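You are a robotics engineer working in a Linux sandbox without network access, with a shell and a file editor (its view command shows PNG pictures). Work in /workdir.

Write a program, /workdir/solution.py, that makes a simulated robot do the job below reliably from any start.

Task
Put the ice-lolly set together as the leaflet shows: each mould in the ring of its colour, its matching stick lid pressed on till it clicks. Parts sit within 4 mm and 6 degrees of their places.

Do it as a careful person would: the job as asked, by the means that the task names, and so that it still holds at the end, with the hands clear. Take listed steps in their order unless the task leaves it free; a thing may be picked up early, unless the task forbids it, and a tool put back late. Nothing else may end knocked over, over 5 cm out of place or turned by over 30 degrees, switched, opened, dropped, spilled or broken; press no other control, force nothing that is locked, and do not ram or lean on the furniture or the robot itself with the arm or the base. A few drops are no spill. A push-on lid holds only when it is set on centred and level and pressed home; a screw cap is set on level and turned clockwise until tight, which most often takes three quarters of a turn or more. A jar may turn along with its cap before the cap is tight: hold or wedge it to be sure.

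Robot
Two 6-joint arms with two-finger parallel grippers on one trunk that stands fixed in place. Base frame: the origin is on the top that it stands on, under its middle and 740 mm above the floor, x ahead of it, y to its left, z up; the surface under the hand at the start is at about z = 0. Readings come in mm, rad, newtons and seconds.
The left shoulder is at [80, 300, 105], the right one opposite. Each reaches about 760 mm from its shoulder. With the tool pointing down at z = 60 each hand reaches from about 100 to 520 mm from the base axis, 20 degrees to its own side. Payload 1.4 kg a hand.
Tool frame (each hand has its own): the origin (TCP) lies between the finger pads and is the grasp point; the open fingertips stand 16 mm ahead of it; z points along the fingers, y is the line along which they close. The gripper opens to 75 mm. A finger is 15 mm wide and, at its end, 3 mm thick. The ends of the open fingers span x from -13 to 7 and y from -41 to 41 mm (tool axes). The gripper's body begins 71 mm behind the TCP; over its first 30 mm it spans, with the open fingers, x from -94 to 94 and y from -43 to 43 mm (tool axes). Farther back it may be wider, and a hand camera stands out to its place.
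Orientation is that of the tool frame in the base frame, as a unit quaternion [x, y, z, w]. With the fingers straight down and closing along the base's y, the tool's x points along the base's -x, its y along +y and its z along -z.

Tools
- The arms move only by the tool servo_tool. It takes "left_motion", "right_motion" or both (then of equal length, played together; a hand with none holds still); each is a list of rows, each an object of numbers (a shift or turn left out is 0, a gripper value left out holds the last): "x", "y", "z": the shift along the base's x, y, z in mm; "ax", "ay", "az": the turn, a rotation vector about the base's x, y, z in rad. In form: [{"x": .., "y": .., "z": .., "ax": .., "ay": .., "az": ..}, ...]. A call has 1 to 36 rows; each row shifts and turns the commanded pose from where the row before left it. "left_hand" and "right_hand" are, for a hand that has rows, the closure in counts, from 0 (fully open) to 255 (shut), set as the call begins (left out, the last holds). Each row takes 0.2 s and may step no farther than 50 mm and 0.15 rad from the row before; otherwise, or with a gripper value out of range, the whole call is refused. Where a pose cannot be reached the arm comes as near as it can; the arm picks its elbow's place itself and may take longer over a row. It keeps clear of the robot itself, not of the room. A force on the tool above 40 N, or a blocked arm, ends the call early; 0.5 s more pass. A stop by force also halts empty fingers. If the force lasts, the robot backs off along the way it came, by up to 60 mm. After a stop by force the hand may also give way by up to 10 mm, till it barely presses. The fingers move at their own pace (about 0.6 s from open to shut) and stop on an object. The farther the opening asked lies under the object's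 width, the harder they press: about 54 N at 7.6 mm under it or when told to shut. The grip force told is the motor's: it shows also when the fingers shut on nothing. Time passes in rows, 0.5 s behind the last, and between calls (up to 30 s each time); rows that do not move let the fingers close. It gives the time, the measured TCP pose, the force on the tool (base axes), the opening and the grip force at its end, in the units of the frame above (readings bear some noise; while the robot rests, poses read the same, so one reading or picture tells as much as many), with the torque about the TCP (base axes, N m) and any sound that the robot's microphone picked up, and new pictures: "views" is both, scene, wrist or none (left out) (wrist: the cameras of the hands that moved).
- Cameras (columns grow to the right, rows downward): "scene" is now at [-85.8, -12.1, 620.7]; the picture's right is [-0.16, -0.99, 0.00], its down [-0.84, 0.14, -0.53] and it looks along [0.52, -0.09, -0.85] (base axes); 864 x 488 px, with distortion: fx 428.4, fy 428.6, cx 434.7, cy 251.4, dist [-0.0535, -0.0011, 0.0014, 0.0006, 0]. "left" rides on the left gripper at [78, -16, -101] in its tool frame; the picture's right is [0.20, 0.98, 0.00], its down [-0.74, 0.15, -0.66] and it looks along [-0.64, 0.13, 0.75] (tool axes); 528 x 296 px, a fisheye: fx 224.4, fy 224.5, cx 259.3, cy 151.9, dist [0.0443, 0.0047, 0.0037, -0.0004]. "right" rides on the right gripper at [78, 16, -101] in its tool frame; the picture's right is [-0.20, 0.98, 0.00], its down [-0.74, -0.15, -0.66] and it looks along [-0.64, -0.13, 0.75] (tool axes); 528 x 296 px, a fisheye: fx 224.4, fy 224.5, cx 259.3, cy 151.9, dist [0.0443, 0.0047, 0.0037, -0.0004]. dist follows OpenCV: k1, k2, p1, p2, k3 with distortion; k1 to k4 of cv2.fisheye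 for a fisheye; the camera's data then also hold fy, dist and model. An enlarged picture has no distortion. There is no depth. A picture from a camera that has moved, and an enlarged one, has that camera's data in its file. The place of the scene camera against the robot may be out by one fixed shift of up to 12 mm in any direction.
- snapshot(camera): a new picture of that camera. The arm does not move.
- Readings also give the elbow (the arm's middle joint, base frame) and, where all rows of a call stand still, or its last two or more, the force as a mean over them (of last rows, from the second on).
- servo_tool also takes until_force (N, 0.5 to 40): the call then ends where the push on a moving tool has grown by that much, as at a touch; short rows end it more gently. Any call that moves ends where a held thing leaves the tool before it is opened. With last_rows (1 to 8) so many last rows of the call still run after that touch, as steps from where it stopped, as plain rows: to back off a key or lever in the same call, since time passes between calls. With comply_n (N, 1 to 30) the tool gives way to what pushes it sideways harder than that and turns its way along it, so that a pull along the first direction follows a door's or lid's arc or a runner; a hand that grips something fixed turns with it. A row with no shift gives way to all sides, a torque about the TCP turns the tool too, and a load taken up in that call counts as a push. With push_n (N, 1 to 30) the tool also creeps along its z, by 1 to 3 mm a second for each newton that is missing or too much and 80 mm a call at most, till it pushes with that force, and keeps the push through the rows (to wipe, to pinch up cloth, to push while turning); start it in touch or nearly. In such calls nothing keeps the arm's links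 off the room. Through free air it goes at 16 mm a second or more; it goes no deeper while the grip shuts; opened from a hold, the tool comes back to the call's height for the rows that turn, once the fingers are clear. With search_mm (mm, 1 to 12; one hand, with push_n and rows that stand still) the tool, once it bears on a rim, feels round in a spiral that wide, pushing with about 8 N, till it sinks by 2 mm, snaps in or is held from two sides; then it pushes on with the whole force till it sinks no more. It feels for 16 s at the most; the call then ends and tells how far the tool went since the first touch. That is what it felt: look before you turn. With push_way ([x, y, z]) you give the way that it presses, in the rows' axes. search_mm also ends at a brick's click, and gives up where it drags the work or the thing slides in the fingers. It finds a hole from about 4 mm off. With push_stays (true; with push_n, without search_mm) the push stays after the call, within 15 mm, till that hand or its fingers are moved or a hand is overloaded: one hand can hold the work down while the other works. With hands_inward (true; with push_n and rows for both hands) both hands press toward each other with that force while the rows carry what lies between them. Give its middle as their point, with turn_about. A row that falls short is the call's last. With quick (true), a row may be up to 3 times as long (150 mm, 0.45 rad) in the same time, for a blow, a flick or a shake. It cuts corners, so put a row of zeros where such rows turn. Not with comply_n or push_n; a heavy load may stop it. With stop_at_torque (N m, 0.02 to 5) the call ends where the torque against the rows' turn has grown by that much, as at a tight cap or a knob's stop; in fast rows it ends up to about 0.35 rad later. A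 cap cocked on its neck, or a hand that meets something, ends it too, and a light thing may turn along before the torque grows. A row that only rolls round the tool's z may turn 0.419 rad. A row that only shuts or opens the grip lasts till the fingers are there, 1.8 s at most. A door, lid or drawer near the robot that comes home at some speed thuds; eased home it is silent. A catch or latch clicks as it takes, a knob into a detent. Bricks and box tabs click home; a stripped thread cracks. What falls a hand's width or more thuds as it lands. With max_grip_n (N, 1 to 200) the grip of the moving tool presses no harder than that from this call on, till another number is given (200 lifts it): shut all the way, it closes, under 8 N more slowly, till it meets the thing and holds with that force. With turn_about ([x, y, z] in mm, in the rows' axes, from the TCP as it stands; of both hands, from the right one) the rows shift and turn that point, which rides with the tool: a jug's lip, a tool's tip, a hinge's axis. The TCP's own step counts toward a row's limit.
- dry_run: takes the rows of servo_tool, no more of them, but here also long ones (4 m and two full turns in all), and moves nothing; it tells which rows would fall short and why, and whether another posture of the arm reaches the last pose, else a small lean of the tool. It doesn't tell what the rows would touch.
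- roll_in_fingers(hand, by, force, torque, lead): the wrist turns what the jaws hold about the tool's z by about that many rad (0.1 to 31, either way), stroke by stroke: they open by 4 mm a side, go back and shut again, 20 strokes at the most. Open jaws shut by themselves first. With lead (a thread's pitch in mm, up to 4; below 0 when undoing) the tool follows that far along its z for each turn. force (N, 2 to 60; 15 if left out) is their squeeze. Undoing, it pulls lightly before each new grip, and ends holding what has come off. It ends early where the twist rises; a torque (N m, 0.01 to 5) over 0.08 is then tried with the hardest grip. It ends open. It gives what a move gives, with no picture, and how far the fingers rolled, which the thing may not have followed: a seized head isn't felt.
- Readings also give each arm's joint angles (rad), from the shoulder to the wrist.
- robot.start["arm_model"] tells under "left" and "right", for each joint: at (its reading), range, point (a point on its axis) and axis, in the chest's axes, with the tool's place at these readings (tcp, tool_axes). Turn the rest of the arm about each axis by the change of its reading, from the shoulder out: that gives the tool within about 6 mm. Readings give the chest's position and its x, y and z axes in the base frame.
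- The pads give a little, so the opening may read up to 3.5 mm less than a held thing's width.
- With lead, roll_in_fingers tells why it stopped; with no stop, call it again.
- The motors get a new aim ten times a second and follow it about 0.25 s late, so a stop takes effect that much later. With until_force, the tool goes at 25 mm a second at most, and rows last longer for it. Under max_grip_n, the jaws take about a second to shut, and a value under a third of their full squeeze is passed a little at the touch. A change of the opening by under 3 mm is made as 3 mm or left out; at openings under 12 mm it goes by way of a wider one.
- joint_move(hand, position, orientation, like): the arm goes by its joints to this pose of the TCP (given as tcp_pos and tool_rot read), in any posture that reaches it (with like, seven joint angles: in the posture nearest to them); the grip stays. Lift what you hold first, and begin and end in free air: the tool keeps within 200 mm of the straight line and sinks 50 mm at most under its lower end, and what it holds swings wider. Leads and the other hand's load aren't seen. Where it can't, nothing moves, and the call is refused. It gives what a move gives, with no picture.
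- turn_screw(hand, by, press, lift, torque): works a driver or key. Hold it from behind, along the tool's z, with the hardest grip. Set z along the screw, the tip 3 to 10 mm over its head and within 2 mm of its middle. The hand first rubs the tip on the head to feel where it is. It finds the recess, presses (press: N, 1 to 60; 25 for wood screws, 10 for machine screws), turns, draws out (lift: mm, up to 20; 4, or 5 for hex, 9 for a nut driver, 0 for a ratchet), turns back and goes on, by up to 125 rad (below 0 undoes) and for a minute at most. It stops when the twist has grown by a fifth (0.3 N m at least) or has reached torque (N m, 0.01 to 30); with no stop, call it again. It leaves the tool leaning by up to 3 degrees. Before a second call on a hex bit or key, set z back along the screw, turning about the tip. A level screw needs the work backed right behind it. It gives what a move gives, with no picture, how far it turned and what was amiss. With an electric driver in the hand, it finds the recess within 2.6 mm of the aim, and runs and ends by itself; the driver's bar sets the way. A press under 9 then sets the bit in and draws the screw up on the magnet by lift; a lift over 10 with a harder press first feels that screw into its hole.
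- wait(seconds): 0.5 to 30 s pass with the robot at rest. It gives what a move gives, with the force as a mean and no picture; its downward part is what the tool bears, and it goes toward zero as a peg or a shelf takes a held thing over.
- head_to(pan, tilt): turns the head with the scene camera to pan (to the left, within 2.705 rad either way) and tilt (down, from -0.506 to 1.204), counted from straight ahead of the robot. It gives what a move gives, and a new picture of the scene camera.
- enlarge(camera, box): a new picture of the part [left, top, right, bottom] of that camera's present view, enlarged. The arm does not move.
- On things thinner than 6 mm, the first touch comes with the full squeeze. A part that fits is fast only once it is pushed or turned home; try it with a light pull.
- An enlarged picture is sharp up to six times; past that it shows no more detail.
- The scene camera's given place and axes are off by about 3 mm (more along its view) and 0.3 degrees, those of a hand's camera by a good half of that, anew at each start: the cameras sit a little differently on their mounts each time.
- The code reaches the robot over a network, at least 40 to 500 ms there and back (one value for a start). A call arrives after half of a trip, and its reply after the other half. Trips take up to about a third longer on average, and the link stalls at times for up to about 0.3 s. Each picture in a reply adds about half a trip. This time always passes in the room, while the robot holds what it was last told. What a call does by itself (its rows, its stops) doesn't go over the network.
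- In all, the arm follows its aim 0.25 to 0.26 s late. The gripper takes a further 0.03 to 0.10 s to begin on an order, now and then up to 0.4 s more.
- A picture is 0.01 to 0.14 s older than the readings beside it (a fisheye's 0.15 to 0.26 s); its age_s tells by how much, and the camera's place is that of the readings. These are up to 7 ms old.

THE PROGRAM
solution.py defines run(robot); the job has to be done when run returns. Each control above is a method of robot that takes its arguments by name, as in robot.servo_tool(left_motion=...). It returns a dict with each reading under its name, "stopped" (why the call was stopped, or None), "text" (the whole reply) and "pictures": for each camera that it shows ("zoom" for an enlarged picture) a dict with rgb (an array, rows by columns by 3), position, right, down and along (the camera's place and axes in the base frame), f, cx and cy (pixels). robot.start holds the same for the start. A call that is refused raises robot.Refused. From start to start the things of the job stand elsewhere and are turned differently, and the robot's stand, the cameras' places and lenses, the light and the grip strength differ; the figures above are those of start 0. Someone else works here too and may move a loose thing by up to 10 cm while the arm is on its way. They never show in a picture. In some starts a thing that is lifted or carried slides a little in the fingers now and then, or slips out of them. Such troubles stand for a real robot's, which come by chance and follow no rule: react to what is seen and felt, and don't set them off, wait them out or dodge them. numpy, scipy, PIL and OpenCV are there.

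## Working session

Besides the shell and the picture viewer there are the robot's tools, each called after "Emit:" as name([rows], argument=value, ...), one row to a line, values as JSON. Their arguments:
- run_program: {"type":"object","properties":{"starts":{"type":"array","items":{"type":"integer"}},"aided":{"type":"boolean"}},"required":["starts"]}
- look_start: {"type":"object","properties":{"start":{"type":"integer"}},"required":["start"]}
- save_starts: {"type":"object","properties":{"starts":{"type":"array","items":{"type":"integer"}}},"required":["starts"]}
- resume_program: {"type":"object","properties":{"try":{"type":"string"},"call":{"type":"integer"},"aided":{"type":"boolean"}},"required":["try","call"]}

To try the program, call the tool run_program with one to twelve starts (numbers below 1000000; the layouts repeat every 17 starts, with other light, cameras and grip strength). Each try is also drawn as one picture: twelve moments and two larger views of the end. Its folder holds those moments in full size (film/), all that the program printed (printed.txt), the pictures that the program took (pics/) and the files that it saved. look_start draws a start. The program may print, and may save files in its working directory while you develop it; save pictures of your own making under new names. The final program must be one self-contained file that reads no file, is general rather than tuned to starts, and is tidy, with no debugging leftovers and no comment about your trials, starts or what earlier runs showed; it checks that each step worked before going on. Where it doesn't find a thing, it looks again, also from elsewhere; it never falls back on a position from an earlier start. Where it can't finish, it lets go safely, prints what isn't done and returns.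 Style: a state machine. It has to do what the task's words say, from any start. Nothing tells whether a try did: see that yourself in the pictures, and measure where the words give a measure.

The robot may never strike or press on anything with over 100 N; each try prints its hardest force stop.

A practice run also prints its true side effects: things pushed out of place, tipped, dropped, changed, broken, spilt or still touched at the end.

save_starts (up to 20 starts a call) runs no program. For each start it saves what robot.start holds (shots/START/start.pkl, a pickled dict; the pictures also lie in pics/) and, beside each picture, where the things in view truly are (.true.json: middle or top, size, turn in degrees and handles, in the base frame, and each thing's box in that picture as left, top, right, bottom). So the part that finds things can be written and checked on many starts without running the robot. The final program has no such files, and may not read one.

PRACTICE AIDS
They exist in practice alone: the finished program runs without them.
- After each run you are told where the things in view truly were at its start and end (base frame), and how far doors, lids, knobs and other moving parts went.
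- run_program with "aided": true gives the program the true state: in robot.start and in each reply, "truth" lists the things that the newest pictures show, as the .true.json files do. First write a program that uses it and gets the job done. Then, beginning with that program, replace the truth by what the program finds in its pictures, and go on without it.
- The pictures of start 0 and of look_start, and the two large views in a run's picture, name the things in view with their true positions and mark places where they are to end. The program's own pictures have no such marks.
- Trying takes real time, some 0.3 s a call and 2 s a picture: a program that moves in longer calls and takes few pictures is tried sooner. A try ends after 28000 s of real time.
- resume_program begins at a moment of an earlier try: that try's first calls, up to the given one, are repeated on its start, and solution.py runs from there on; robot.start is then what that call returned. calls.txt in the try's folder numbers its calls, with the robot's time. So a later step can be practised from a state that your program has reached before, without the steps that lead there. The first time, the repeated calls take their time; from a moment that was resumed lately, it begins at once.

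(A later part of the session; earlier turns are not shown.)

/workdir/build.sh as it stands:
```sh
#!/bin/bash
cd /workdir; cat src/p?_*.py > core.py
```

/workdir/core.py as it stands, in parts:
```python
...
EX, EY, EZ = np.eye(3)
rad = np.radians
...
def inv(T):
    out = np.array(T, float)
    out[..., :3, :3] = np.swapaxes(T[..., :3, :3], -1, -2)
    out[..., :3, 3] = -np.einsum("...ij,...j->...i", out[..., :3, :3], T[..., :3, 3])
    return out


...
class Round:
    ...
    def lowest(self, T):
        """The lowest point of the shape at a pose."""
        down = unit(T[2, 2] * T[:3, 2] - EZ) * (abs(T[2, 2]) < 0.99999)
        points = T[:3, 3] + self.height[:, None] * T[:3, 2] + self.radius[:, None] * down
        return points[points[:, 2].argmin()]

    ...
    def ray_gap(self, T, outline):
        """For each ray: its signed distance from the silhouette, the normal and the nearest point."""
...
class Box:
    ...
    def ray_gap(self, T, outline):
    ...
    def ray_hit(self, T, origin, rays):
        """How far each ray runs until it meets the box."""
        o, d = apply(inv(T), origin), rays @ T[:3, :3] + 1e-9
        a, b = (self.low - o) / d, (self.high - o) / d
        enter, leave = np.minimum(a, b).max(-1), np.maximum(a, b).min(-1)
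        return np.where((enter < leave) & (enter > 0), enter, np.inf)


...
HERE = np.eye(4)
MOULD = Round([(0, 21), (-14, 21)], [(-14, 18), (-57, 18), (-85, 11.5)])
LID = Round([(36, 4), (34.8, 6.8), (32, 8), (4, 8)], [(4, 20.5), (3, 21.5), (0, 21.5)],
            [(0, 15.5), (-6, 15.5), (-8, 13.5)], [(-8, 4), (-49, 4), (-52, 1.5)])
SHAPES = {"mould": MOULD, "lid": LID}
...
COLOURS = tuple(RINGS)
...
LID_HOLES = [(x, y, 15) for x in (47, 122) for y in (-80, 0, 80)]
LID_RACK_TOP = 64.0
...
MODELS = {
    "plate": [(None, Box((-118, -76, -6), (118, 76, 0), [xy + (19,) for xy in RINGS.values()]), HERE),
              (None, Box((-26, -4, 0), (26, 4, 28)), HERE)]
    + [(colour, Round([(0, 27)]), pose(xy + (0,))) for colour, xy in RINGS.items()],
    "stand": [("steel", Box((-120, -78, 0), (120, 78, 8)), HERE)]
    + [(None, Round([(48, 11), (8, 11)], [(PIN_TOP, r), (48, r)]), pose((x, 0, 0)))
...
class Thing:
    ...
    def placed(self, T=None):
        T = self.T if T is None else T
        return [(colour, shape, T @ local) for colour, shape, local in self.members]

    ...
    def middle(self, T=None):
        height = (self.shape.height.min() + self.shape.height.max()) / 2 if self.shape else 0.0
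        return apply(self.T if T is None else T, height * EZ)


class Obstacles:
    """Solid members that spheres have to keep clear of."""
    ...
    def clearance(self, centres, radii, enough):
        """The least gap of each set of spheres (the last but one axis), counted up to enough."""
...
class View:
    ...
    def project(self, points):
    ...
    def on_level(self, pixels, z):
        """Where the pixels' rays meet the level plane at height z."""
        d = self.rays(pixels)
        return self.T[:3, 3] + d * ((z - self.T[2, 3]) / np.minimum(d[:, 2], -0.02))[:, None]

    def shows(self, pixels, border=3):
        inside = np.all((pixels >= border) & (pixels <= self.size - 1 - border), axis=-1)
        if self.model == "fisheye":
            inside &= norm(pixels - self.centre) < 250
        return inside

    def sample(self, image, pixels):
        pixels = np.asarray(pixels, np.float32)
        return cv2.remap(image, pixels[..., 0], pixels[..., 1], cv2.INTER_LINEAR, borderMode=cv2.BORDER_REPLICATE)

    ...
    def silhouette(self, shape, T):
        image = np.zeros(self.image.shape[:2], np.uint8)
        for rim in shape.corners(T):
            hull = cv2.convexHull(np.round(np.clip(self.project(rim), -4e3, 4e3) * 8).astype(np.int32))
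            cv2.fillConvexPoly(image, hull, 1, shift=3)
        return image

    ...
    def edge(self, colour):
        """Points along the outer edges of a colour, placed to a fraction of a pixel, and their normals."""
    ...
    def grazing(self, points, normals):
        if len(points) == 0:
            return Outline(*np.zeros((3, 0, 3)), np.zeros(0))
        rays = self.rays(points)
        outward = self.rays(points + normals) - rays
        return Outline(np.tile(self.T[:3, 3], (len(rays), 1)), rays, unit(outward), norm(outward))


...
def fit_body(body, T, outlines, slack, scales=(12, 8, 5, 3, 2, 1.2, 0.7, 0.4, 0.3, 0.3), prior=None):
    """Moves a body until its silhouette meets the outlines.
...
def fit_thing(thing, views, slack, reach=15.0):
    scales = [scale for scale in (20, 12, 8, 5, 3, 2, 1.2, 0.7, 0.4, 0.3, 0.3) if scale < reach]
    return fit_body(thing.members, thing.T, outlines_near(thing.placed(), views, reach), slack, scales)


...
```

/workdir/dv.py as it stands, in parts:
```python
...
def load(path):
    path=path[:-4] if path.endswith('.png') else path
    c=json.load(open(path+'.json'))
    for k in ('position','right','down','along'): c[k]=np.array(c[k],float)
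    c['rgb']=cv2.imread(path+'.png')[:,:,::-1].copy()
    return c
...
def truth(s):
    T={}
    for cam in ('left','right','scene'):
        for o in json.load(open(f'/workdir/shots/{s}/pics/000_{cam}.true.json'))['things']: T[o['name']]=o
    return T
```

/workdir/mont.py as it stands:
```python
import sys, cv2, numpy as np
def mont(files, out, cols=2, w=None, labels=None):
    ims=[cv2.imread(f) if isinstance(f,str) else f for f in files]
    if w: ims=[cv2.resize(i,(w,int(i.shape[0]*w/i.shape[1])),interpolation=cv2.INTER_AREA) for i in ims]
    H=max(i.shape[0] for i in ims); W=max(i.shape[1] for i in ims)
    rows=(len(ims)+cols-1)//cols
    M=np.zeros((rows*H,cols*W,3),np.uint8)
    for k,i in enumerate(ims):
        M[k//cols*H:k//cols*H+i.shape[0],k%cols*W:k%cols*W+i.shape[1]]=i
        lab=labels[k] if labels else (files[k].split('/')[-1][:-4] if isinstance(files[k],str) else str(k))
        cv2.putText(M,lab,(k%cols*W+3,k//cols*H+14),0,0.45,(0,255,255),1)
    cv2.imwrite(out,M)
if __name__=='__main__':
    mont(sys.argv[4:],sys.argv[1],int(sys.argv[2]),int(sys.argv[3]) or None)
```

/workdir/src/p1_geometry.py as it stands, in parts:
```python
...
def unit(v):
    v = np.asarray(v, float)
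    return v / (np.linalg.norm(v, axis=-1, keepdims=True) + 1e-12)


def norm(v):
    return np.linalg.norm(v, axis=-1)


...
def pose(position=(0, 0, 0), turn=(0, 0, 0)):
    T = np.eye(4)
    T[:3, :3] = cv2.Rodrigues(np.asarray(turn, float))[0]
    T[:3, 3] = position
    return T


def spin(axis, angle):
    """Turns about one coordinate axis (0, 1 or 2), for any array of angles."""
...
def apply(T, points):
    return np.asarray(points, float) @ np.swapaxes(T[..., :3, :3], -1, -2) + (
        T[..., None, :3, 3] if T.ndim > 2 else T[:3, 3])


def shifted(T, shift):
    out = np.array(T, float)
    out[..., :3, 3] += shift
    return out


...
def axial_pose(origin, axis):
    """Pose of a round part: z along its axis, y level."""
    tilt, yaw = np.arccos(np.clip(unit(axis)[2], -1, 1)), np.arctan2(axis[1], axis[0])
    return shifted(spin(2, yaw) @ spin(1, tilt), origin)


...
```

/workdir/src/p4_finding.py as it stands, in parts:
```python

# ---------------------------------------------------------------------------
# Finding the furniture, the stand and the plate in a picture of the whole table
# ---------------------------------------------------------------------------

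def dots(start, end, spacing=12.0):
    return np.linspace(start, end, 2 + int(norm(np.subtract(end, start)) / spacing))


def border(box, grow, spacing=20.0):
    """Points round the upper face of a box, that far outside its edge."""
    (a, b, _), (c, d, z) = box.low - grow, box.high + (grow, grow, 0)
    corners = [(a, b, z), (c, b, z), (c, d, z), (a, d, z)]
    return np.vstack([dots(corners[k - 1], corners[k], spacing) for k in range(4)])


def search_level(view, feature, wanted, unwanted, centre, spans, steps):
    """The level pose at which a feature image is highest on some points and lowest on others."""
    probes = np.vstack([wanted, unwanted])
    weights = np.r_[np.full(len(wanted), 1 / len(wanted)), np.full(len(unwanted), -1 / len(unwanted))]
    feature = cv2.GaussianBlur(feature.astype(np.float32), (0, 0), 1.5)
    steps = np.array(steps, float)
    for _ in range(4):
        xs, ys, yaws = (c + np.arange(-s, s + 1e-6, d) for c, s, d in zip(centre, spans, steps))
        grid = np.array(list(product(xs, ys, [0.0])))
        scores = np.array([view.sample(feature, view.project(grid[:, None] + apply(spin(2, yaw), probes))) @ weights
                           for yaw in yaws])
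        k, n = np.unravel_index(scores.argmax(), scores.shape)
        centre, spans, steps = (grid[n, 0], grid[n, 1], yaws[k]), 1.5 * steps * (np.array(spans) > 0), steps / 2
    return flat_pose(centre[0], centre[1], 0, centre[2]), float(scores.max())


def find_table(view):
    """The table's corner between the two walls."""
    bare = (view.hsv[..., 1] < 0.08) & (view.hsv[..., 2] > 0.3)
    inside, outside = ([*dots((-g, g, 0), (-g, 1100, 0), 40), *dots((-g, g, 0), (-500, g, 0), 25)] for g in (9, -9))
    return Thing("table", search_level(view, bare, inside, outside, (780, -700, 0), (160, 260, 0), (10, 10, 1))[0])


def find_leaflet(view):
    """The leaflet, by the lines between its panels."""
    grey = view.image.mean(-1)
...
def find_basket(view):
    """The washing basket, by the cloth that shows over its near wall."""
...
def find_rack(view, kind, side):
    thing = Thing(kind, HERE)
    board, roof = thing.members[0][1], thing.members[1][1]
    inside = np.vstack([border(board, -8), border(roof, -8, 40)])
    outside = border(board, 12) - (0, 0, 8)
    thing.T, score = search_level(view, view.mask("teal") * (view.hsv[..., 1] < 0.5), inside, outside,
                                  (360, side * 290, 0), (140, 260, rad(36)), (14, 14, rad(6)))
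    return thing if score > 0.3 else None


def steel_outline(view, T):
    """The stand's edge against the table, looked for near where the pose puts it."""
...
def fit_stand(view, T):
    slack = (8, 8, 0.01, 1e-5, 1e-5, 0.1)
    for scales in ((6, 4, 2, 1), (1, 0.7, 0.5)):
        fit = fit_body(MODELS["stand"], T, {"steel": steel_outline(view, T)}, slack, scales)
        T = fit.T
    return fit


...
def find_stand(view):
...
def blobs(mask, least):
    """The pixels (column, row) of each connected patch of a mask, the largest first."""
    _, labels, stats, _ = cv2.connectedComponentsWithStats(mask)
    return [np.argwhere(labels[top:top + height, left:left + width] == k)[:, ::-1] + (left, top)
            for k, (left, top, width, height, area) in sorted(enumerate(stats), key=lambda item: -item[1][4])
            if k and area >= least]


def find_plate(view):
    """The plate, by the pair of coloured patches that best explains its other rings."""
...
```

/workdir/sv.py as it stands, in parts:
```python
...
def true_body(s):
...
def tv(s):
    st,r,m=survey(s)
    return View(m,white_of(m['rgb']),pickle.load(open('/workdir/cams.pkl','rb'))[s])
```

View /workdir/v/a.png

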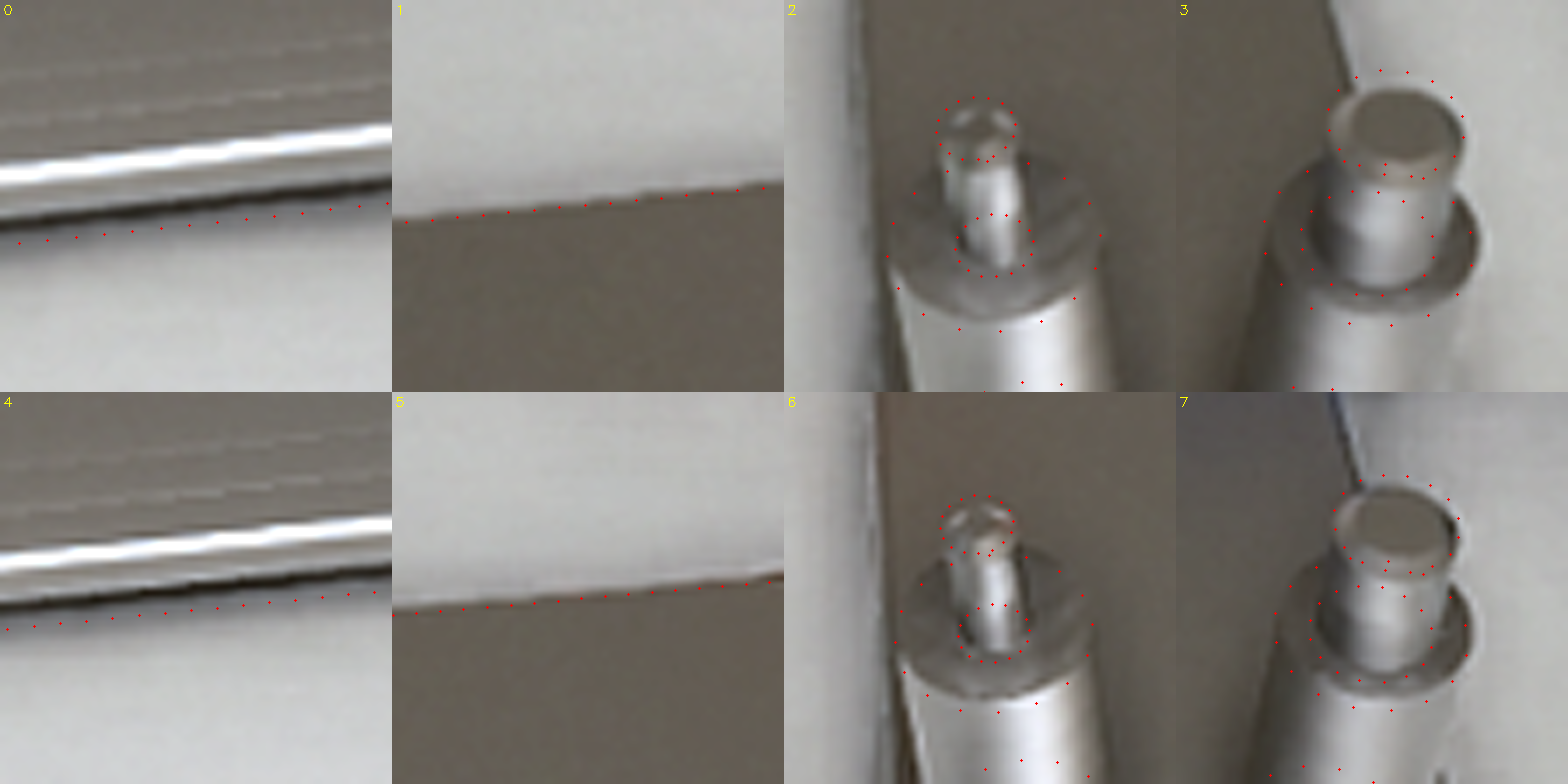

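```bash
cd /workdir && python3 - <<'EOF'
p='/workdir/src/p4_finding.py'
s=open(p).read()
s=s.replace('''    inside = np.vstack([border(board, -8), border(roof, -8, 40)])
    outside = border(board, 12) - (0, 0, 8)
    thing.T, score = search_level(view, view.mask("teal") * (view.hsv[..., 1] < 0.5), inside, outside,
                                  (360, side * 290, 0), (140, 260, rad(36)), (14, 14, rad(6)))
    return thing if score > 0.3 else None
''','''    centre = (360, side * 290, 0)
    eye = view.T[:3, 3] - centre
    inside = np.vstack([border(board, -8), border(roof, -8)])
    outside = np.vstack([border(board, 14) - (0, 0, 8), border(roof, 14)])
    beside = np.all([np.isinf(box.ray_hit(HERE, eye, unit(outside - eye))) for _, box, _ in thing.members], 0)
    thing.T, score = search_level(view, view.mask("teal") * (view.hsv[..., 1] < 0.5), inside, outside[beside],
                                  centre, (140, 260, rad(36)), (14, 14, rad(6)))
    thing.T = fit_thing(thing, [view], ON_TABLE, 10).T
    return thing if score > 0.3 else None
''')
s=s.replace('''    slack = (8, 8, 0.01, 1e-5, 1e-5, 0.1)
    for scales in ((6, 4, 2, 1), (1, 0.7, 0.5)):
        fit = fit_body(MODELS["stand"], T, {"steel": steel_outline(view, T)}, slack, scales)
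''','''    """The rounded edges make the base look about a millimetre higher than it is."""
    base = [("steel", MODELS["stand"][0][1], pose(EZ))]
    for scales in ((6, 4, 2, 1), (1, 0.7, 0.5)):
        fit = fit_body(base, T, {"steel": steel_outline(view, T)}, ON_TABLE, scales)
''')
s=s.replace('''def dots(''','''ON_TABLE = (8, 8, 0.01, 1e-5, 1e-5, 0.1)


def dots(''',1)
s+='''

# ---------------------------------------------------------------------------
# Finding moulds and lids
# ---------------------------------------------------------------------------

RESTING_TILTS = {"mould": (0, 72, 88, 180), "lid": (0, 71, 90, 112, 128)}
LOOSE = (12, 12, 12, 0.3, 0.3, 0.3)


def surfaces(things):
    """The level faces that something can lie on."""
    return [(shape, T) for thing in things if thing.kind in ("table", "mould rack", "lid rack", "stand", "plate")
            for _, shape, T in thing.placed() if isinstance(shape, Box) and min(shape.half[:2]) > 50]


def resting_pose(kind, tilt, yaw):
    """A part's pose on a level face at z = 0, with its middle over the origin."""
    part = Thing(kind, spin(2, yaw) @ spin(1, rad(tilt)))
    return shifted(part.T, -np.r_[part.middle()[:2], part.shape.lowest(part.T)[2]])


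class Sight:
    """A view with what is known to stand in it, to tell where a part should show and does not."""

    STRIDE = 4

    def __init__(self, view, things):
        self.view, self.things = view, things
        grid = np.stack(np.meshgrid(*(np.arange(0, n, self.STRIDE) for n in view.size)), -1)
        rays = view.rays(grid)
        boxes = [(shape, T) for thing in things if thing.kind not in ("table", "mast")
                 for _, shape, T in thing.placed() if isinstance(shape, Box)]
        depth = np.min([np.full(len(rays), 1e4)] + [box.ray_hit(T, view.T[:3, 3], rays) for box, T in boxes], 0)
        self.depth = cv2.erode(np.float32(depth.reshape(grid.shape[:2])), np.ones((2, 2)))
        coloured = np.any([view.mask(colour) for colour in COLOURS], 0)
        hiding = coloured | (view.hsv[..., 2] < 0.3) & (view.mask("teal") == 0)
        self.bare = 1 - cv2.dilate(hiding.astype(np.uint8), np.ones((3, 3)))

    def missing(self, points, pixels):
        """Which points ought to be in plain sight where there is only background."""
        view = self.view
        free = view.sample(self.depth, pixels / self.STRIDE) + 3 > norm(points - view.T[:3, 3])
        return free & view.shows(pixels) & (view.sample(self.bare, pixels) > 0)

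    def unexplained(self, colour, apart_from=()):
        """The pixels of a colour that no known thing accounts for."""
        view = self.view
        known = np.zeros_like(self.bare)
        for thing in self.things:
            if thing not in apart_from:
                for c, shape, T in thing.placed():
                    if c == colour:
                        known |= view.silhouette(shape, T)
        grow = 3 + 2 * int(3 * view.focal[0] / max(view.T[2, 3], 100.0) / 1.5)
        mask = view.mask(colour) * (cv2.dilate(known, np.ones((grow, grow))) == 0)
        for thing in self.things:
            if thing.kind == "leaflet":
                paper = view.silhouette(*thing.placed()[0][1:])
                _, labels = cv2.connectedComponents(mask)
                mask = mask * np.isin(labels, labels[(mask > 0) & (paper == 0)])
        return cv2.morphologyEx(mask.astype(np.uint8), cv2.MORPH_OPEN, np.ones((2, 2)))

    def agreement(self, part, mask):
        """The area (mm²) of the part that shows in its colour, and that should but does not."""
        view = self.view
        pixels = np.argwhere(view.silhouette(part.shape, part.T))[::3, ::-1]
        if len(pixels) == 0:
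            return 0.0, 0.0
        distance = norm(part.middle() - view.T[:3, 3])
        rays = view.rays(pixels)
        area = 3 * distance ** 2 * norm(np.cross(view.rays(pixels + (1, 0)) - rays, view.rays(pixels + (0, 1)) - rays))
        missing = self.missing((view.T[:3, 3] + (distance + 10) * rays)[None], pixels[None])[0]
        return float(area @ mask[pixels[:, 1], pixels[:, 0]]), float(area @ missing)

    def guesses(self, kind, patch, mask, count):
        """Distinct resting poses that put the most of a part on a patch and the least on background."""
        view, shape = self.view, SHAPES[kind]
        skin = shape.skin(13.0)
        rests = [resting_pose(kind, tilt, yaw) for tilt in RESTING_TILTS[kind]
                 for yaw in (np.arange(24) * np.pi / 12 if tilt % 180 else [0.0]) if (kind, tilt) != ("lid", 0)]
        offsets = np.array(list(product(np.arange(-42, 43, 7.0), repeat=2)))
        offsets = np.c_[offsets, np.zeros(len(offsets))][norm(offsets) < 44]
        poses = []
        for face, T in surfaces(self.things):
            level = apply(T, face.high * EZ)[2]
            places = view.on_level(patch.mean(0), level + 22)[0] - 22 * EZ + offsets
            places = places[np.all(np.abs(apply(inv(T), places) - face.middle)[:, :2] < face.half[:2], 1)]
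            poses += [shifted(np.tile(rest, (len(places), 1, 1)), places) for rest in rests]
        for thing in self.things:
            if kind == "lid" and thing.kind == "lid rack":
                poses.append([thing.T @ pose((x, y, LID_RACK_TOP)) for x, y, _ in LID_HOLES])
            if kind == "lid" and thing.kind == "mould":
                poses.append([thing.T])
        poses = np.vstack(poses)
        middles = view.project(apply(poses, [Thing(kind, HERE).middle()])[:, 0])
        poses = poses[norm(middles - patch.mean(0)) < 50 * view.focal[0] / norm(poses[:, :3, 3] - view.T[:3, 3])]
        if len(poses) == 0:
            return []
        points = apply(poses, skin)
        pixels = view.project(points)
        spread = np.sqrt(np.abs(np.linalg.det(np.einsum("nki,nkj->nij", *[pixels - pixels.mean(1, keepdims=True)] * 2))))
        scores = (view.sample(mask, pixels).mean(1) - 0.7 * self.missing(points, pixels).mean(1)) * spread ** 0.5
        chosen = []
        for T in poses[np.argsort(-scores)[:400]]:
            if all(norm(T[:3, 3] - C[:3, 3]) > 20 or T[:3, 2] @ C[:3, 2] < 0.85 for C in chosen):
                chosen.append(T)
        return chosen[:count]

    def locate(self, kind, colour, mask):
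        """The best explanation of some of the mask by a part, and its merit."""
        best, most = None, 0.0
        obstacles = Obstacles([m for thing in self.things if not thing.shape for m in thing.placed()])
        for patch in blobs(mask, 30)[:3]:
            for T in self.guesses(kind, patch, mask, 5):
                part = Thing(kind, T, colour)
                fit = fit_thing(part, [self.view], (10, 10, 5, 0.25, 0.25, 0.25), 12)
                part.T = fit.T
                shown, missing = self.agreement(part, mask)
                sunk = max(0.0, -obstacles.clearance(apply(part.T, part.skin()), 0.0, 0.0) - 3)
                merit = (shown - 2 * missing) * (0.7 + 0.3 * fit.share) / (1 + sunk / 10)
                if merit > most:
                    part.sure = shown > 600 and missing < 0.08 * shown and fit.count > 40
                    best, most = part, merit
        return best, most

    def find_parts(self, colour, kinds):
        """Those of a colour's missing parts that the view shows."""
        mask, found, kinds = self.unexplained(colour), [], list(kinds)
        while kinds:
            part, merit = max((self.locate(kind, colour, mask) for kind in kinds), key=lambda result: result[1])
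            if merit < 40:
                break
            found.append(part)
            kinds.remove(part.kind)
            mask = mask * (cv2.dilate(self.view.silhouette(part.shape, part.T), np.ones((7, 7))) == 0)
        return found
'''
open(p,'w').write(s)
EOF
./build.sh; cat > t_parts.py <<'EOF'
from sv import *
import time
from dv import overlay
from mont import mont
from multiprocessing import Pool
cv2.setNumThreads(1)
def one(s):
    v=tv(s); tr=truth(s); t0=time.time()
    things=[t for t in (find_table(v),find_leaflet(v),find_basket(v),find_rack(v,'mould rack',1),find_rack(v,'lid rack',-1),find_stand(v),find_plate(v)) if t]
    t1=time.time(); S=Sight(v,things); parts=[]
    for c in COLOURS: parts+=S.find_parts(c,SHAPES)
    out=f'{s} t={t1-t0:.1f},{time.time()-t1:.1f} n={len(parts)} '
    for p in parts:
        o=tr.get(p.colour+(' lolly mould' if p.kind=='mould' else ' stick lid'))
        if not o: out+=f' {p.name}?'; continue
        e=p.middle()-o['centre']; tl=np.degrees(np.arccos(p.T[2,2]))-o['tilt']
        if norm(e)>3 or abs(tl)>3 or not p.sure: out+=f' | {p.name} {np.round(e)} {tl:.0f} {"" if p.sure else "UNSURE"}'
    pickle.dump(things+parts,open(f'v/world{s}.pkl','wb'))
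    return out
if __name__=='__main__':
    ss=[int(a) for a in sys.argv[1:]] or range(17)
    with Pool(2) as P:
        for o in P.imap(one,ss): print(o)
EOF
OMP_NUM_THREADS=1 OPENBLAS_NUM_THREADS=1 python3 t_parts.py
```

```text
multiprocessing.pool.RemoteTraceback: 
"""
Traceback (most recent call last):
  File "/workdir/t_parts.py", line 11, in one
    for c in COLOURS: parts+=S.find_parts(c,SHAPES)
                             ~~~~~~~~~~~~^^^^^^^^^^
  File "/workdir/core.py", line 937, in find_parts
    part, merit = max((self.locate(kind, colour, mask) for kind in kinds), key=lambda result: result[1])
                  ~~~^^^^^^^^^^^^^^^^^^^^^^^^^^^^^^^^^^^^^^^^^^^^^^^^^^^^^^^^^^^^^^^^^^^^^^^^^^^^^^^^^^^
  File "/workdir/core.py", line 937, in <genexpr>
    part, merit = max((self.locate(kind, colour, mask) for kind in kinds), key=lambda result: result[1])
                       ~~~~~~~~~~~^^^^^^^^^^^^^^^^^^^^
  File "/workdir/core.py", line 921, in locate
    for T in self.guesses(kind, patch, mask, 5):
             ~~~~~~~~~~~~^^^^^^^^^^^^^^^^^^^^^^
  File "/workdir/core.py", line 909, in guesses
    scores = (view.sample(mask, pixels).mean(1) - 0.7 * self.missing(points, pixels).mean(1)) * spread ** 0.5
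              ~~~~~~~~~~~^^^^^^^^^^^^^^
  File "/workdir/core.py", line 469, in sample
    return cv2.remap(image, pixels[..., 0], pixels[..., 1], cv2.INTER_LINEAR, borderMode=cv2.BORDER_REPLICATE)
           ~~~~~~~~~^^^^^^^^^^^^^^^^^^^^^^^^^^^^^^^^^^^^^^^^^^^^^^^^^^^^^^^^^^^^^^^^^^^^^^^^^^^^^^^^^^^^^^^^^^
cv2.error: OpenCV(4.12.0) /io/opencv/modules/imgproc/src/imgwarp.cpp:1713: error: (-215:Assertion failed) dst.cols < SHRT_MAX && dst.rows < SHRT_MAX && src.cols < SHRT_MAX && src.rows < SHRT_MAX in function 'remap'

"""

The above exception was the direct cause of the following exception:

Traceback (most recent call last):
  File "/workdir/t_parts.py", line 23, in <module>
    for o in P.imap(one,ss): print(o)
             ~~~~~~^^^^^^^^
cv2.error: OpenCV(4.12.0) /io/opencv/modules/imgproc/src/imgwarp.cpp:1713: error: (-215:Assertion failed) dst.cols < SHRT_MAX && dst.rows < SHRT_MAX && src.cols < SHRT_MAX && src.rows < SHRT_MAX in function 'remap'
```

```bash
cd /workdir && python3 - <<'EOF'
p='/workdir/src/p4_finding.py'
s=open(p).read()
a=s.index('    def guesses('); b=s.index('    def locate(')
s=s[:a]+'''    def guesses(self, kind, patch, mask, count):
        """Distinct resting poses that put the most of a part on a patch and the least on background."""
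        view, shape = self.view, SHAPES[kind]
        eye, ray = view.T[:3, 3], view.rays(patch.mean(0))[0]
        across = axial_pose(eye, ray)[:3, :2]
        cells = np.stack(np.meshgrid(*[np.arange(-52, 53) * 2.0] * 2), -1) @ across.T
        ranked = []
        for face, T in surfaces(self.things):
            level = apply(T, face.high * EZ)[2] + 22
            centre = view.on_level(patch.mean(0), level)[0]
            if level > eye[2] - 20 or face.distance(apply(inv(T), centre - 22 * EZ)) > 50:
                continue
            pixels = view.project(centre + cells)
            feature = np.float32(view.sample(mask, pixels) - 0.8 * self.missing(centre + cells, pixels))
            for rest in RESTING[kind]:
                rest = shifted(rest, centre - 22 * EZ)
                stamp = np.zeros((61, 61), np.float32)
                for corners in shape.corners(rest, 12):
                    flat = (corners - eye) @ across / ((corners - eye) @ ray)[:, None] * norm(centre - eye)
                    cv2.fillConvexPoly(stamp, cv2.convexHull(np.int32(flat * 4 + 240)), 1.0, shift=3)
                _, score, _, (column, row) = cv2.minMaxLoc(cv2.matchTemplate(feature, stamp, cv2.TM_CCORR))
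                place = view.on_level(pixels[row + 30, column + 30], level)[0]
                if np.all(np.abs(apply(inv(T), place) - face.middle)[:2] < face.half[:2] + 10):
                    ranked.append((score / norm(centre - eye) ** 2, shifted(rest, place - centre)))
        chosen = []
        for _, T in sorted(ranked, key=lambda item: -item[0]):
            if len(chosen) < count and all(norm(T[:3, 3] - C[:3, 3]) > 9 or T[:3, 2] @ C[:3, 2] < 0.8 for C in chosen):
                chosen.append(T)
        if kind == "lid":
            seats = [t.T @ pose((x, y, LID_RACK_TOP)) for t in self.things if t.kind == "lid rack" for x, y, _ in LID_HOLES]
            seats += [t.T for t in self.things if t.kind == "mould"]
            chosen += [T for T in seats if norm(np.cross(T[:3, 3] - eye, ray)) < 30]
        return chosen

'''+s[b:]
s=s.replace('''RESTING_TILTS = {"mould": (0, 72, 88, 180), "lid": (0, 71, 90, 112, 128)}
''','')
s=s.replace('''class Sight:''','''RESTING = {kind: [resting_pose(kind, tilt, yaw) for tilt in tilts
                  for yaw in (np.arange(20) * np.pi / 10 if tilt % 180 else [0.0])]
           for kind, tilts in (("mould", (0, 84, 180)), ("lid", (71, 92, 114)))}


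class Sight:''')
s=s.replace('''for _, shape, T in thing.placed() if isinstance(shape, Box)]
        depth''','''for _, shape, T in thing.placed() if isinstance(shape, Box) and apply(T, shape.high)[2] > 20]
        depth''')
open(p,'w').write(s)
EOF
./build.sh; export OMP_NUM_THREADS=1 OPENBLAS_NUM_THREADS=1; python3 t_parts.py
```

```text
0 t=1.4,8.3 n=12  | yellow mould [ 1.  0. -4.] 4  | yellow lid [15. -9. -6.] -44 UNSURE | orange mould [ 11.   2. -10.] 1  | orange lid [ 8. -5. -9.] 0  | red mould [ 6.  3. -8.] 0  | red lid [-3.  2. -2.] -11 UNSURE | purple mould [17.  6. -5.] 109  | purple lid [ 3. -3. -4.] 0  | blue mould [ 7.  4. -7.] 3  | blue lid [ 3. -1. -3.] 1  | green mould [ 5.  2. -6.] 2 
1 t=1.5,7.9 n=12  | yellow mould [ 13.   6. -15.] 108  | yellow lid [-1.  1.  1.] 1 UNSURE | orange mould [15.  4. -6.] 17  | orange lid [ 1. -3. -3.] -7  | red mould [11.  6. -9.] 9  | red lid [10. -8. -9.] 1  | purple mould [15.  6. -6.] 18  | purple lid [-1.  1. -0.] 0 UNSURE | blue mould [ 8.  4. -8.] 3  | blue lid [ 3.  0. -3.] 1  | green mould [ 6.  2. -7.] 1 
2 t=1.3,6.3 n=12  | yellow mould [ 5.  4. -8.] 1  | yellow lid [ 19. -13. -17.] 75  | orange mould [ 9.  2. -9.] 2  | orange lid [ 2. -2. -4.] -5 UNSURE | red mould [ 5.  3. -8.] 1  | red lid [ 9. -9. -6.] -44 UNSURE | purple mould [15.  6. -6.] 17  | purple lid [16. -8. -7.] -46 UNSURE | blue mould [6. 2. 0.] 13  | green mould [ 9.  3. -9.] 4 
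3 t=1.3,7.7 n=12  | yellow mould [ 3.  5. -7.] 1  | yellow lid [ 2. -1. -2.] 1  | orange mould [ 10.   3. -11.] 2  | orange lid [  9.  -4. -11.] 1  | red mould [ 5.  4. -9.] 1  | red lid [ 23. -18. -26.] 87  | purple mould [ 8.  4. -9.] 3  | purple lid [ 4. -4. -5.] 1  | blue mould [ 6.  3. -1.] 11  | blue lid [ 5. -2. -6.] 1 UNSURE | green mould [ 6.  4. -7.] 3 
4 t=1.3,7.8 n=12  | yellow mould [14.  7. -8.] 14  | yellow lid [-2.  3.  1.] -5 UNSURE | orange mould [14.  0. -5.] 17  | orange lid [ 10.  -8. -10.] 1  | red mould [ 5.  3. -9.] 0  | red lid [ 8. -8. -7.] 1  | purple mould [ 32.   6. -26.] 89  | purple lid [ 4. -4. -4.] 0  | blue mould [ 6.  2. -6.] 3  | blue lid [ 4. -2. -4.] -0  | green mould [ 22.   9. -11.] 109 
5 t=1.3,7.1 n=12  | yellow mould [ 4.  2. -6.] 0  | yellow lid [ 8. -6. -7.] 2  | orange mould [  9.  -1. -10.] 5  | orange lid [ 1. -1. -2.] 1 UNSURE | red mould [ 4.  1. -5.] 2  | purple mould [ 19.   5. -11.] 16  | blue mould [ 2.  0. -3.] 1  | blue lid [ 2. -2. -2.] 1  | green mould [ 8.  4. -0.] 16 
6 t=1.3,8.1 n=12  | yellow mould [ 4.  3. -7.] 1  | orange mould [ 9.  3. -9.] 2  | red mould [ 5.  6. -9.] 2  | red lid [ 3. -1. -2.] -4  | purple mould [17. 11. -9.] 19  | purple lid [ 6. -6. -6.] -18 UNSURE | blue mould [6. 4. 0.] 13  | blue lid [ 4. -1. -3.] 1  | green mould [ 32.  19. -27.] 87 
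7 t=1.2,6.9 n=12  | yellow mould [ 5.  5. -8.] 1  | yellow lid [-0. -1.  1.] 6  | orange mould [ 29.   2. -24.] 86  | orange lid [ 9. -3. -9.] 1  | red mould [ 6.  5. -9.] 1  | purple mould [ 28.  15. -23.] 85  | purple lid [ 3. -3. -1.] 11 UNSURE | blue mould [6. 4. 1.] 14  | blue lid [ 8. -1. -9.] -32  | green mould [ 8.  6. -8.] 3 
8 t=1.3,7.1 n=12  | yellow mould [ 11.  11. -10.] 10  | yellow lid [ 8. -4. -6.] 0  | orange mould [  9.   4. -11.] 2  | red mould [  7.   7. -11.] 2  | red lid [ 3. -2. -2.] 0  | purple mould [ 9.  6. -9.] 3  | purple lid [ 5. -4. -5.] 1  | blue mould [ 3.  1. -2.] -1  | blue lid [ 7. -0. -6.] -35 UNSURE | green mould [ 10.   8. -10.] 3 
9 t=1.4,7.3 n=12  | yellow mould [ 4.  3. -7.] 1  | yellow lid [ 0.  0. -1.] 0 UNSURE | orange mould [ 26.   0. -23.] 86  | orange lid [ 2. -2. -3.] 1  | red mould [  7.   0. -10.] 1  | red lid [ 7. -7. -6.] 2  | purple mould [ 12.   2. -11.] 1  | purple lid [ 0. -4. -0.] 9 UNSURE | blue mould [ 7.  1. -1.] 11  | blue lid [ 4. -2. -3.] 1  | green mould [ 26.   9. -25.] 83  | green lid [ 3. -3. -2.] 0 
10 t=1.4,8.3 n=12  | yellow mould [ 4.  3. -7.] 1  | yellow lid [ 6. -4. -5.] 0  | orange mould [ 12.   2. -11.] 2  | orange lid [ 3. -1. -4.] 1  | red mould [ 4.  2. -6.] 2  | red lid [ 4. -4. -4.] 1  | purple mould [19.  7. -9.] 17  | purple lid [ 4. -3. -3.] 4 UNSURE | blue mould [11.  3. -9.] -2  | green mould [ 31.  15. -28.] 72 
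11 t=1.4,6.9 n=12  | yellow mould [ 4.  4. -8.] 1  | orange mould [ 3.  1. -3.] -6  | orange lid [ 5. -4. -7.] 1  | red mould [ 4.  3. -8.] 1  | red lid [ 5. -4. -5.] 0  | purple mould [ 27.   7. -25.] 84  | purple lid [ 3. -3. -3.] 1  | blue mould [5. 2. 1.] 10  | blue lid [ 5. -1. -5.] 1 UNSURE | green mould [ 7.  4. -8.] 3 
12 t=1.3,6.1 n=12  | yellow mould [ 4.  4. -7.] 1  | orange mould [ 25.   4. -21.] 88  | orange lid [ 2. -3. -4.] -7  | red mould [ 6.  3. -9.] 1  | red lid [ 3. -1. -2.] 1  | purple mould [ 10.   3. -10.] 3  | purple lid [ 19. -17. -20.] 75  | blue mould [6. 2. 0.] 12  | blue lid [ 2. -1. -3.] 1  | green mould [12.  7. -9.] 7  | green lid [ 3. -4. -3.] 1 
13 t=1.3,7.7 n=12  | yellow mould [ 4.  5. -7.] 2  | yellow lid [ 8. -7. -9.] -41  | orange mould [ 28.   4. -23.] 88  | orange lid [ 3. -1. -5.] -11  | red mould [ 5.  5. -9.] 1  | red lid [ 9. -7. -9.] 1  | purple mould [ 28.  17. -25.] 77  | purple lid [ 14. -11. -15.] 79  | blue mould [-1. -4.  4.] 18 UNSURE | blue lid [ 2. -1. -3.] 4 UNSURE | green mould [ 9.  7. -9.] 1  | green lid [ 3. -2. -3.] 1 
14 t=1.4,6.5 n=12  | yellow mould [ 3.  4. -6.] 1  | yellow lid [ 4. -2. -4.] -6  | orange mould [ 21.   4. -18.] 92  | orange lid [ 5. -1. -6.] 0  | red mould [ 4.  4. -8.] 1  | purple mould [ 6.  5. -7.] 3  | purple lid [ 5. -4. -6.] 0  | blue mould [ 2.  1. -3.] 2  | green mould [ 7.  4. -8.] 3 
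15 t=1.3,8.1 n=12  | yellow mould [ 4.  5. -7.] 2  | yellow lid [ 17.  -7. -15.] 82  | orange mould [  8.   2. -10.] 2  | orange lid [ 10.  -3. -10.] 1  | red mould [ 5.  5. -8.] 1  | red lid [-2.  2.  2.] 0 UNSURE | purple mould [14.  9. -7.] 17  | purple lid [ 7. -4. -6.] 0  | blue mould [ 7.  4. -8.] 3  | blue lid [ 5.  0. -5.] 1 UNSURE | green mould [10.  7. -9.] 1 
16 t=1.4,7.8 n=12  | yellow mould [ 4.  4. -6.] 2  | yellow lid [ 5. -2. -5.] 0  | orange mould [ 11.   4. -10.] 1  | orange lid [ 6. -2. -5.] 10  | red mould [ 4.  4. -8.] 1  | red lid [ 3.  0. -1.] 7 UNSURE | purple mould [ 8.  5. -8.] 3  | purple lid [ 15. -13.  -9.] -42  | blue mould [5. 3. 1.] 13  | green mould [ 9.  5. -9.] 4  | green lid [ 2. -2. -4.] 1 
```

```bash
cd /workdir && cat >> sv.py <<'EOF'
def crops(v,parts,size=70,px=300,T=None):
    ims=[]
    for p in parts:
        c=v.project(p.middle()); r=int(size*v.focal[0]/norm(p.middle()-v.T[:3,3])); x0,y0=max(0,int(c[0])-r),max(0,int(c[1])-r); k=px/(2*r)
        im=cv2.resize(np.clip(v.image[y0:y0+2*r,x0:x0+2*r]*210,0,255).astype(np.uint8)[:,:,::-1],None,fx=k,fy=k,interpolation=cv2.INTER_CUBIC)
        m=np.zeros(im.shape[:2],np.uint8)
        for rim in p.shape.corners(p.T,48):
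            cv2.fillConvexPoly(m,cv2.convexHull(np.int32(((v.project(rim)-(x0,y0)+.5)*k-.5)*8)),1,shift=3)
        cv2.drawContours(im,cv2.findContours(m,cv2.RETR_EXTERNAL,cv2.CHAIN_APPROX_NONE)[0],-1,(255,255,0),1)
        for u in (v.edge(p.colour)[0]-(x0,y0)+.5)*k-.5: cv2.circle(im,(int(u[0]),int(u[1])),0,(255,255,255),-1)
        ims.append(im)
    return ims
EOF
python3 - <<'EOF'
from sv import *
from mont import mont
v=tv(0); W=pickle.load(open('v/world0.pkl','rb'))
mont(crops(v,[t for t in W if t.shape],60,400),'v/a.png',4)
EOF
```

```text
(no output)
```

View /workdir/v/a.png

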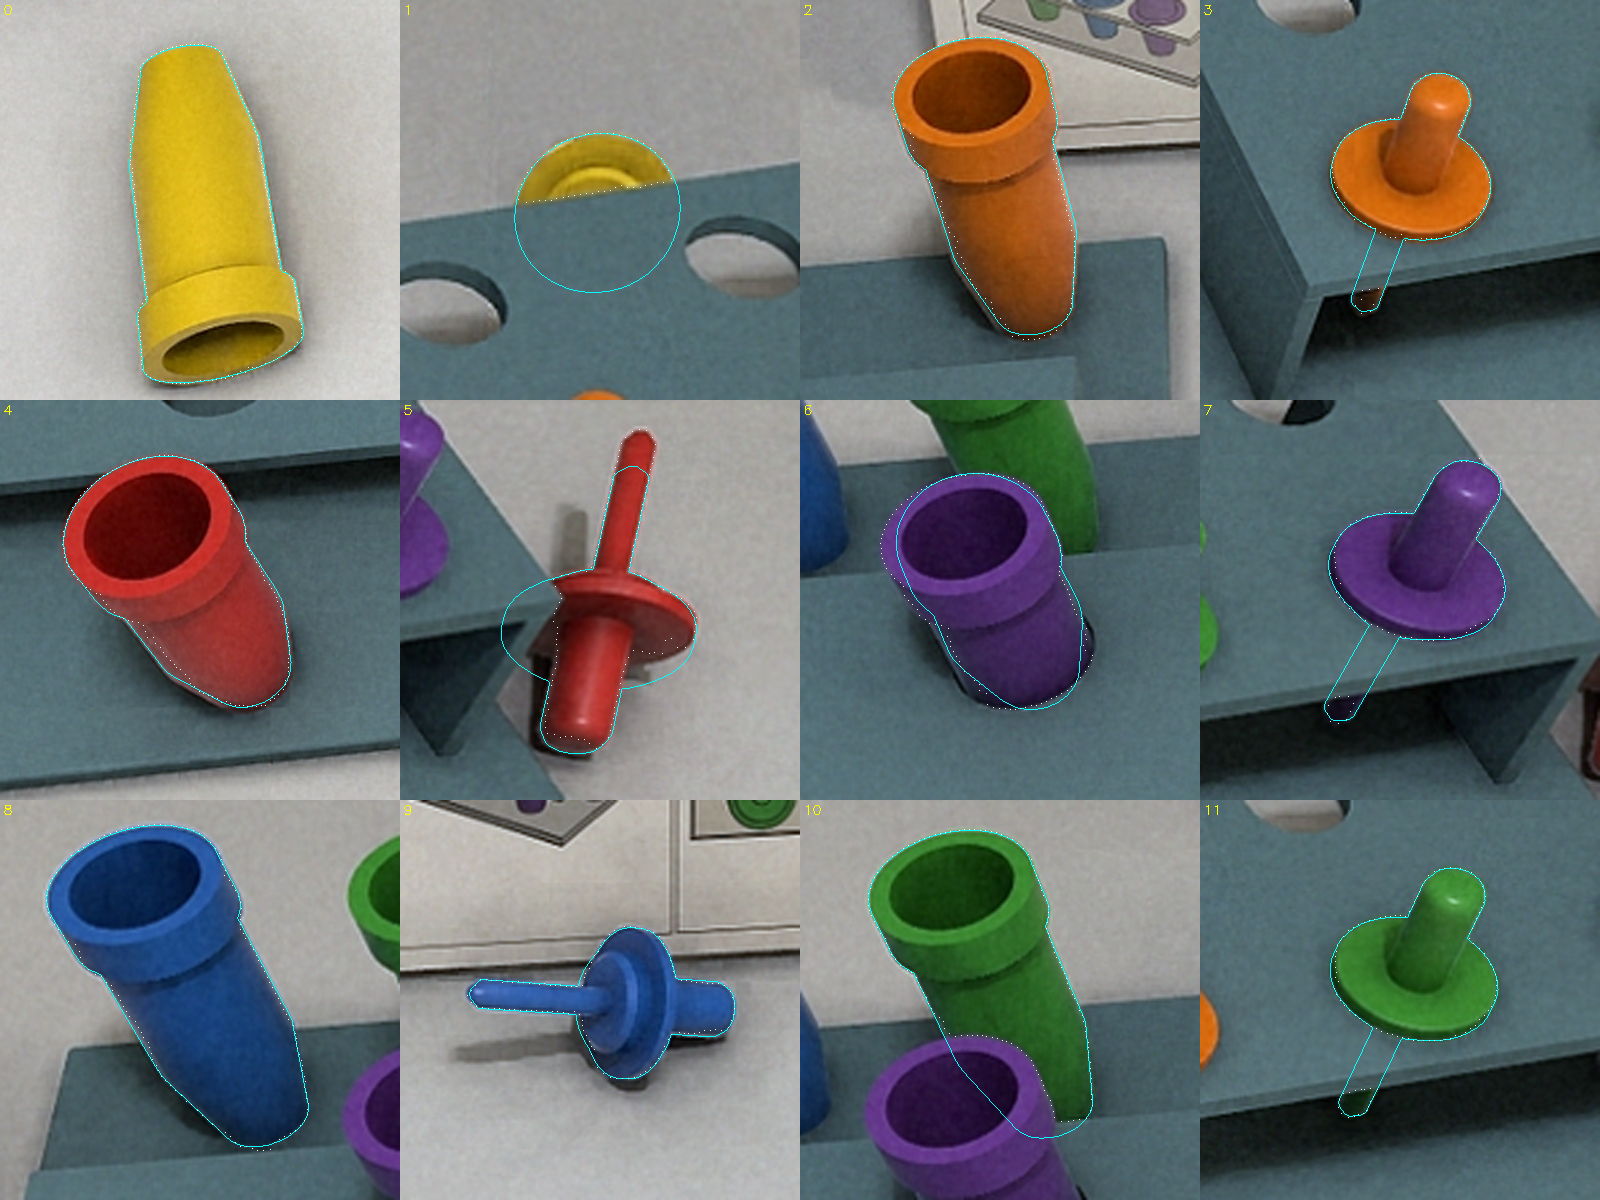

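```bash
cd /workdir && cat > t_edge.py <<'EOF'
from sv import *
def raw(v,colour):
    points, normals = [], []
    for contour in cv2.findContours(v.mask(colour), cv2.RETR_EXTERNAL, cv2.CHAIN_APPROX_NONE)[0]:
        if len(contour) >= 14:
            c = contour[:, 0].astype(float)
            along = sum(np.roll(c, -k, 0) - np.roll(c, k, 0) for k in (1, 2, 3, 4))
            points.append(c); normals.append(unit(np.c_[-along[:, 1], along[:, 0]]))
    return np.vstack(points),np.vstack(normals)
def half(level,steps):
    inner, outer = level[:, :4].mean(1, keepdims=True), level[:, -4:].mean(1, keepdims=True)
    share = np.clip(((level - outer) / (inner - outer + 1e-6) - 0.5) * 2 + 0.5, 0, 1)
    return steps[0] + (share.sum(1) - 0.5) * (steps[1] - steps[0])
def est(v,p,n,how):
    steps=np.linspace(-2.5,3,23)
    if how=='mask': return np.full(len(p),.5)
    if how.startswith('grad'):
        steps=np.arange(-3.5,4.01,.25)
    st=v.sample(v.image,p[:,None]+steps[:,None]*n[:,None])
    if how in('old','gam','rgb','rgb2'):
        l=st**2 if how in('old','rgb2') else st
        ch=l-(0.5 if how in('old','gam') else 0)*l.mean(-1,keepdims=True)
        return half(np.einsum('nkc,nc->nk',ch,unit(ch[:,:3].mean(1)-ch[:,-3:].mean(1))),steps)
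    if how.startswith('grad'):
        l=st if how!='grad2' else st**2
        ch=l-{'gradc':.7,'grad':0,'grad2':0}[how]*l.mean(-1,keepdims=True)
        d=unit(ch[:,2:7].mean(1)-ch[:,-7:-2].mean(1))
        lev=np.einsum('nkc,nc->nk',ch,d); g=lev[:,:-4]-lev[:,4:]
        w=np.maximum(g-0.5*g.max(1,keepdims=True),0)
        return (w*steps[2:-2]).sum(1)/(w.sum(1)+1e-9)
res={}
for s in (0,2,3,4,6,7,8,9,10,13,15,16):
    v=tv(s); body=true_body(s)
    for c in COLOURS:
        p,n=raw(v,c); o=v.grazing(p,n)
        for cc,sh,T in body:
            if cc!=c: continue
            g,nn,pt=sh.ray_gap(T,o); k=(np.abs(g)<2.2)&(np.sum(nn*o.outward,1)>.9)
            if k.sum()<20: continue
            kind='mould' if sh is MOULD else 'lid' if sh is LID else 'ring'
            for how in ('mask','old','gam','rgb','rgb2','grad','gradc','grad2'):
                oo=v.grazing(p[k]+est(v,p[k],n[k],how)[:,None]*n[k],n[k])
                gg,n2,pt=sh.ray_gap(T,oo); gg=gg/(oo.pixel*norm(pt-oo.origin))
                ax=axial_pose((0,0,0),oo.ray.mean(0))[:3,:2]; A=np.c_[np.ones(len(gg)),n2@ax]
                w=np.ones(len(gg))
                for _ in range(4):
                    x=np.linalg.lstsq(A*w[:,None],gg*w,rcond=None)[0]; r=gg-A@x; w=1/(1+(r/.5)**2)
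                res.setdefault((how,kind),[]).append((x[0],np.median(np.abs(r))*1.5))
for k,a in sorted(res.items()):
    a=np.array(a); print(k,len(a),'bias %.2f +- %.2f px, scatter %.2f'%(a[:,0].mean(),a[:,0].std(),a[:,1].mean()))
EOF
python3 t_edge.py
```

```text
('gam', 'lid') 33 bias -0.33 +- 0.15 px, scatter 0.25
('gam', 'mould') 67 bias -0.46 +- 0.22 px, scatter 0.40
('gam', 'ring') 72 bias -0.14 +- 0.10 px, scatter 0.09
('grad', 'lid') 33 bias -0.37 +- 0.27 px, scatter 0.34
('grad', 'mould') 67 bias -0.17 +- 0.21 px, scatter 0.31
('grad', 'ring') 72 bias -0.04 +- 0.07 px, scatter 0.12
('grad2', 'lid') 33 bias -0.78 +- 0.60 px, scatter 0.47
('grad2', 'mould') 67 bias -0.18 +- 0.17 px, scatter 0.29
('grad2', 'ring') 72 bias 0.18 +- 0.08 px, scatter 0.12
('gradc', 'lid') 33 bias -0.41 +- 0.13 px, scatter 0.25
('gradc', 'mould') 67 bias -0.26 +- 0.17 px, scatter 0.29
('gradc', 'ring') 72 bias -0.11 +- 0.08 px, scatter 0.09
('mask', 'lid') 33 bias -0.13 +- 0.36 px, scatter 0.41
('mask', 'mould') 67 bias -0.72 +- 0.43 px, scatter 0.72
('mask', 'ring') 72 bias -0.59 +- 0.24 px, scatter 0.33
('old', 'lid') 33 bias -0.41 +- 0.29 px, scatter 0.34
('old', 'mould') 67 bias -0.40 +- 0.21 px, scatter 0.36
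('old', 'ring') 72 bias 0.14 +- 0.08 px, scatter 0.10
('rgb', 'lid') 33 bias -0.27 +- 0.20 px, scatter 0.28
('rgb', 'mould') 67 bias -0.38 +- 0.21 px, scatter 0.40
('rgb', 'ring') 72 bias -0.07 +- 0.08 px, scatter 0.10
('rgb2', 'lid') 33 bias -0.38 +- 0.37 px, scatter 0.37
('rgb2', 'mould') 67 bias -0.35 +- 0.20 px, scatter 0.36
('rgb2', 'ring') 72 bias 0.15 +- 0.08 px, scatter 0.11
```

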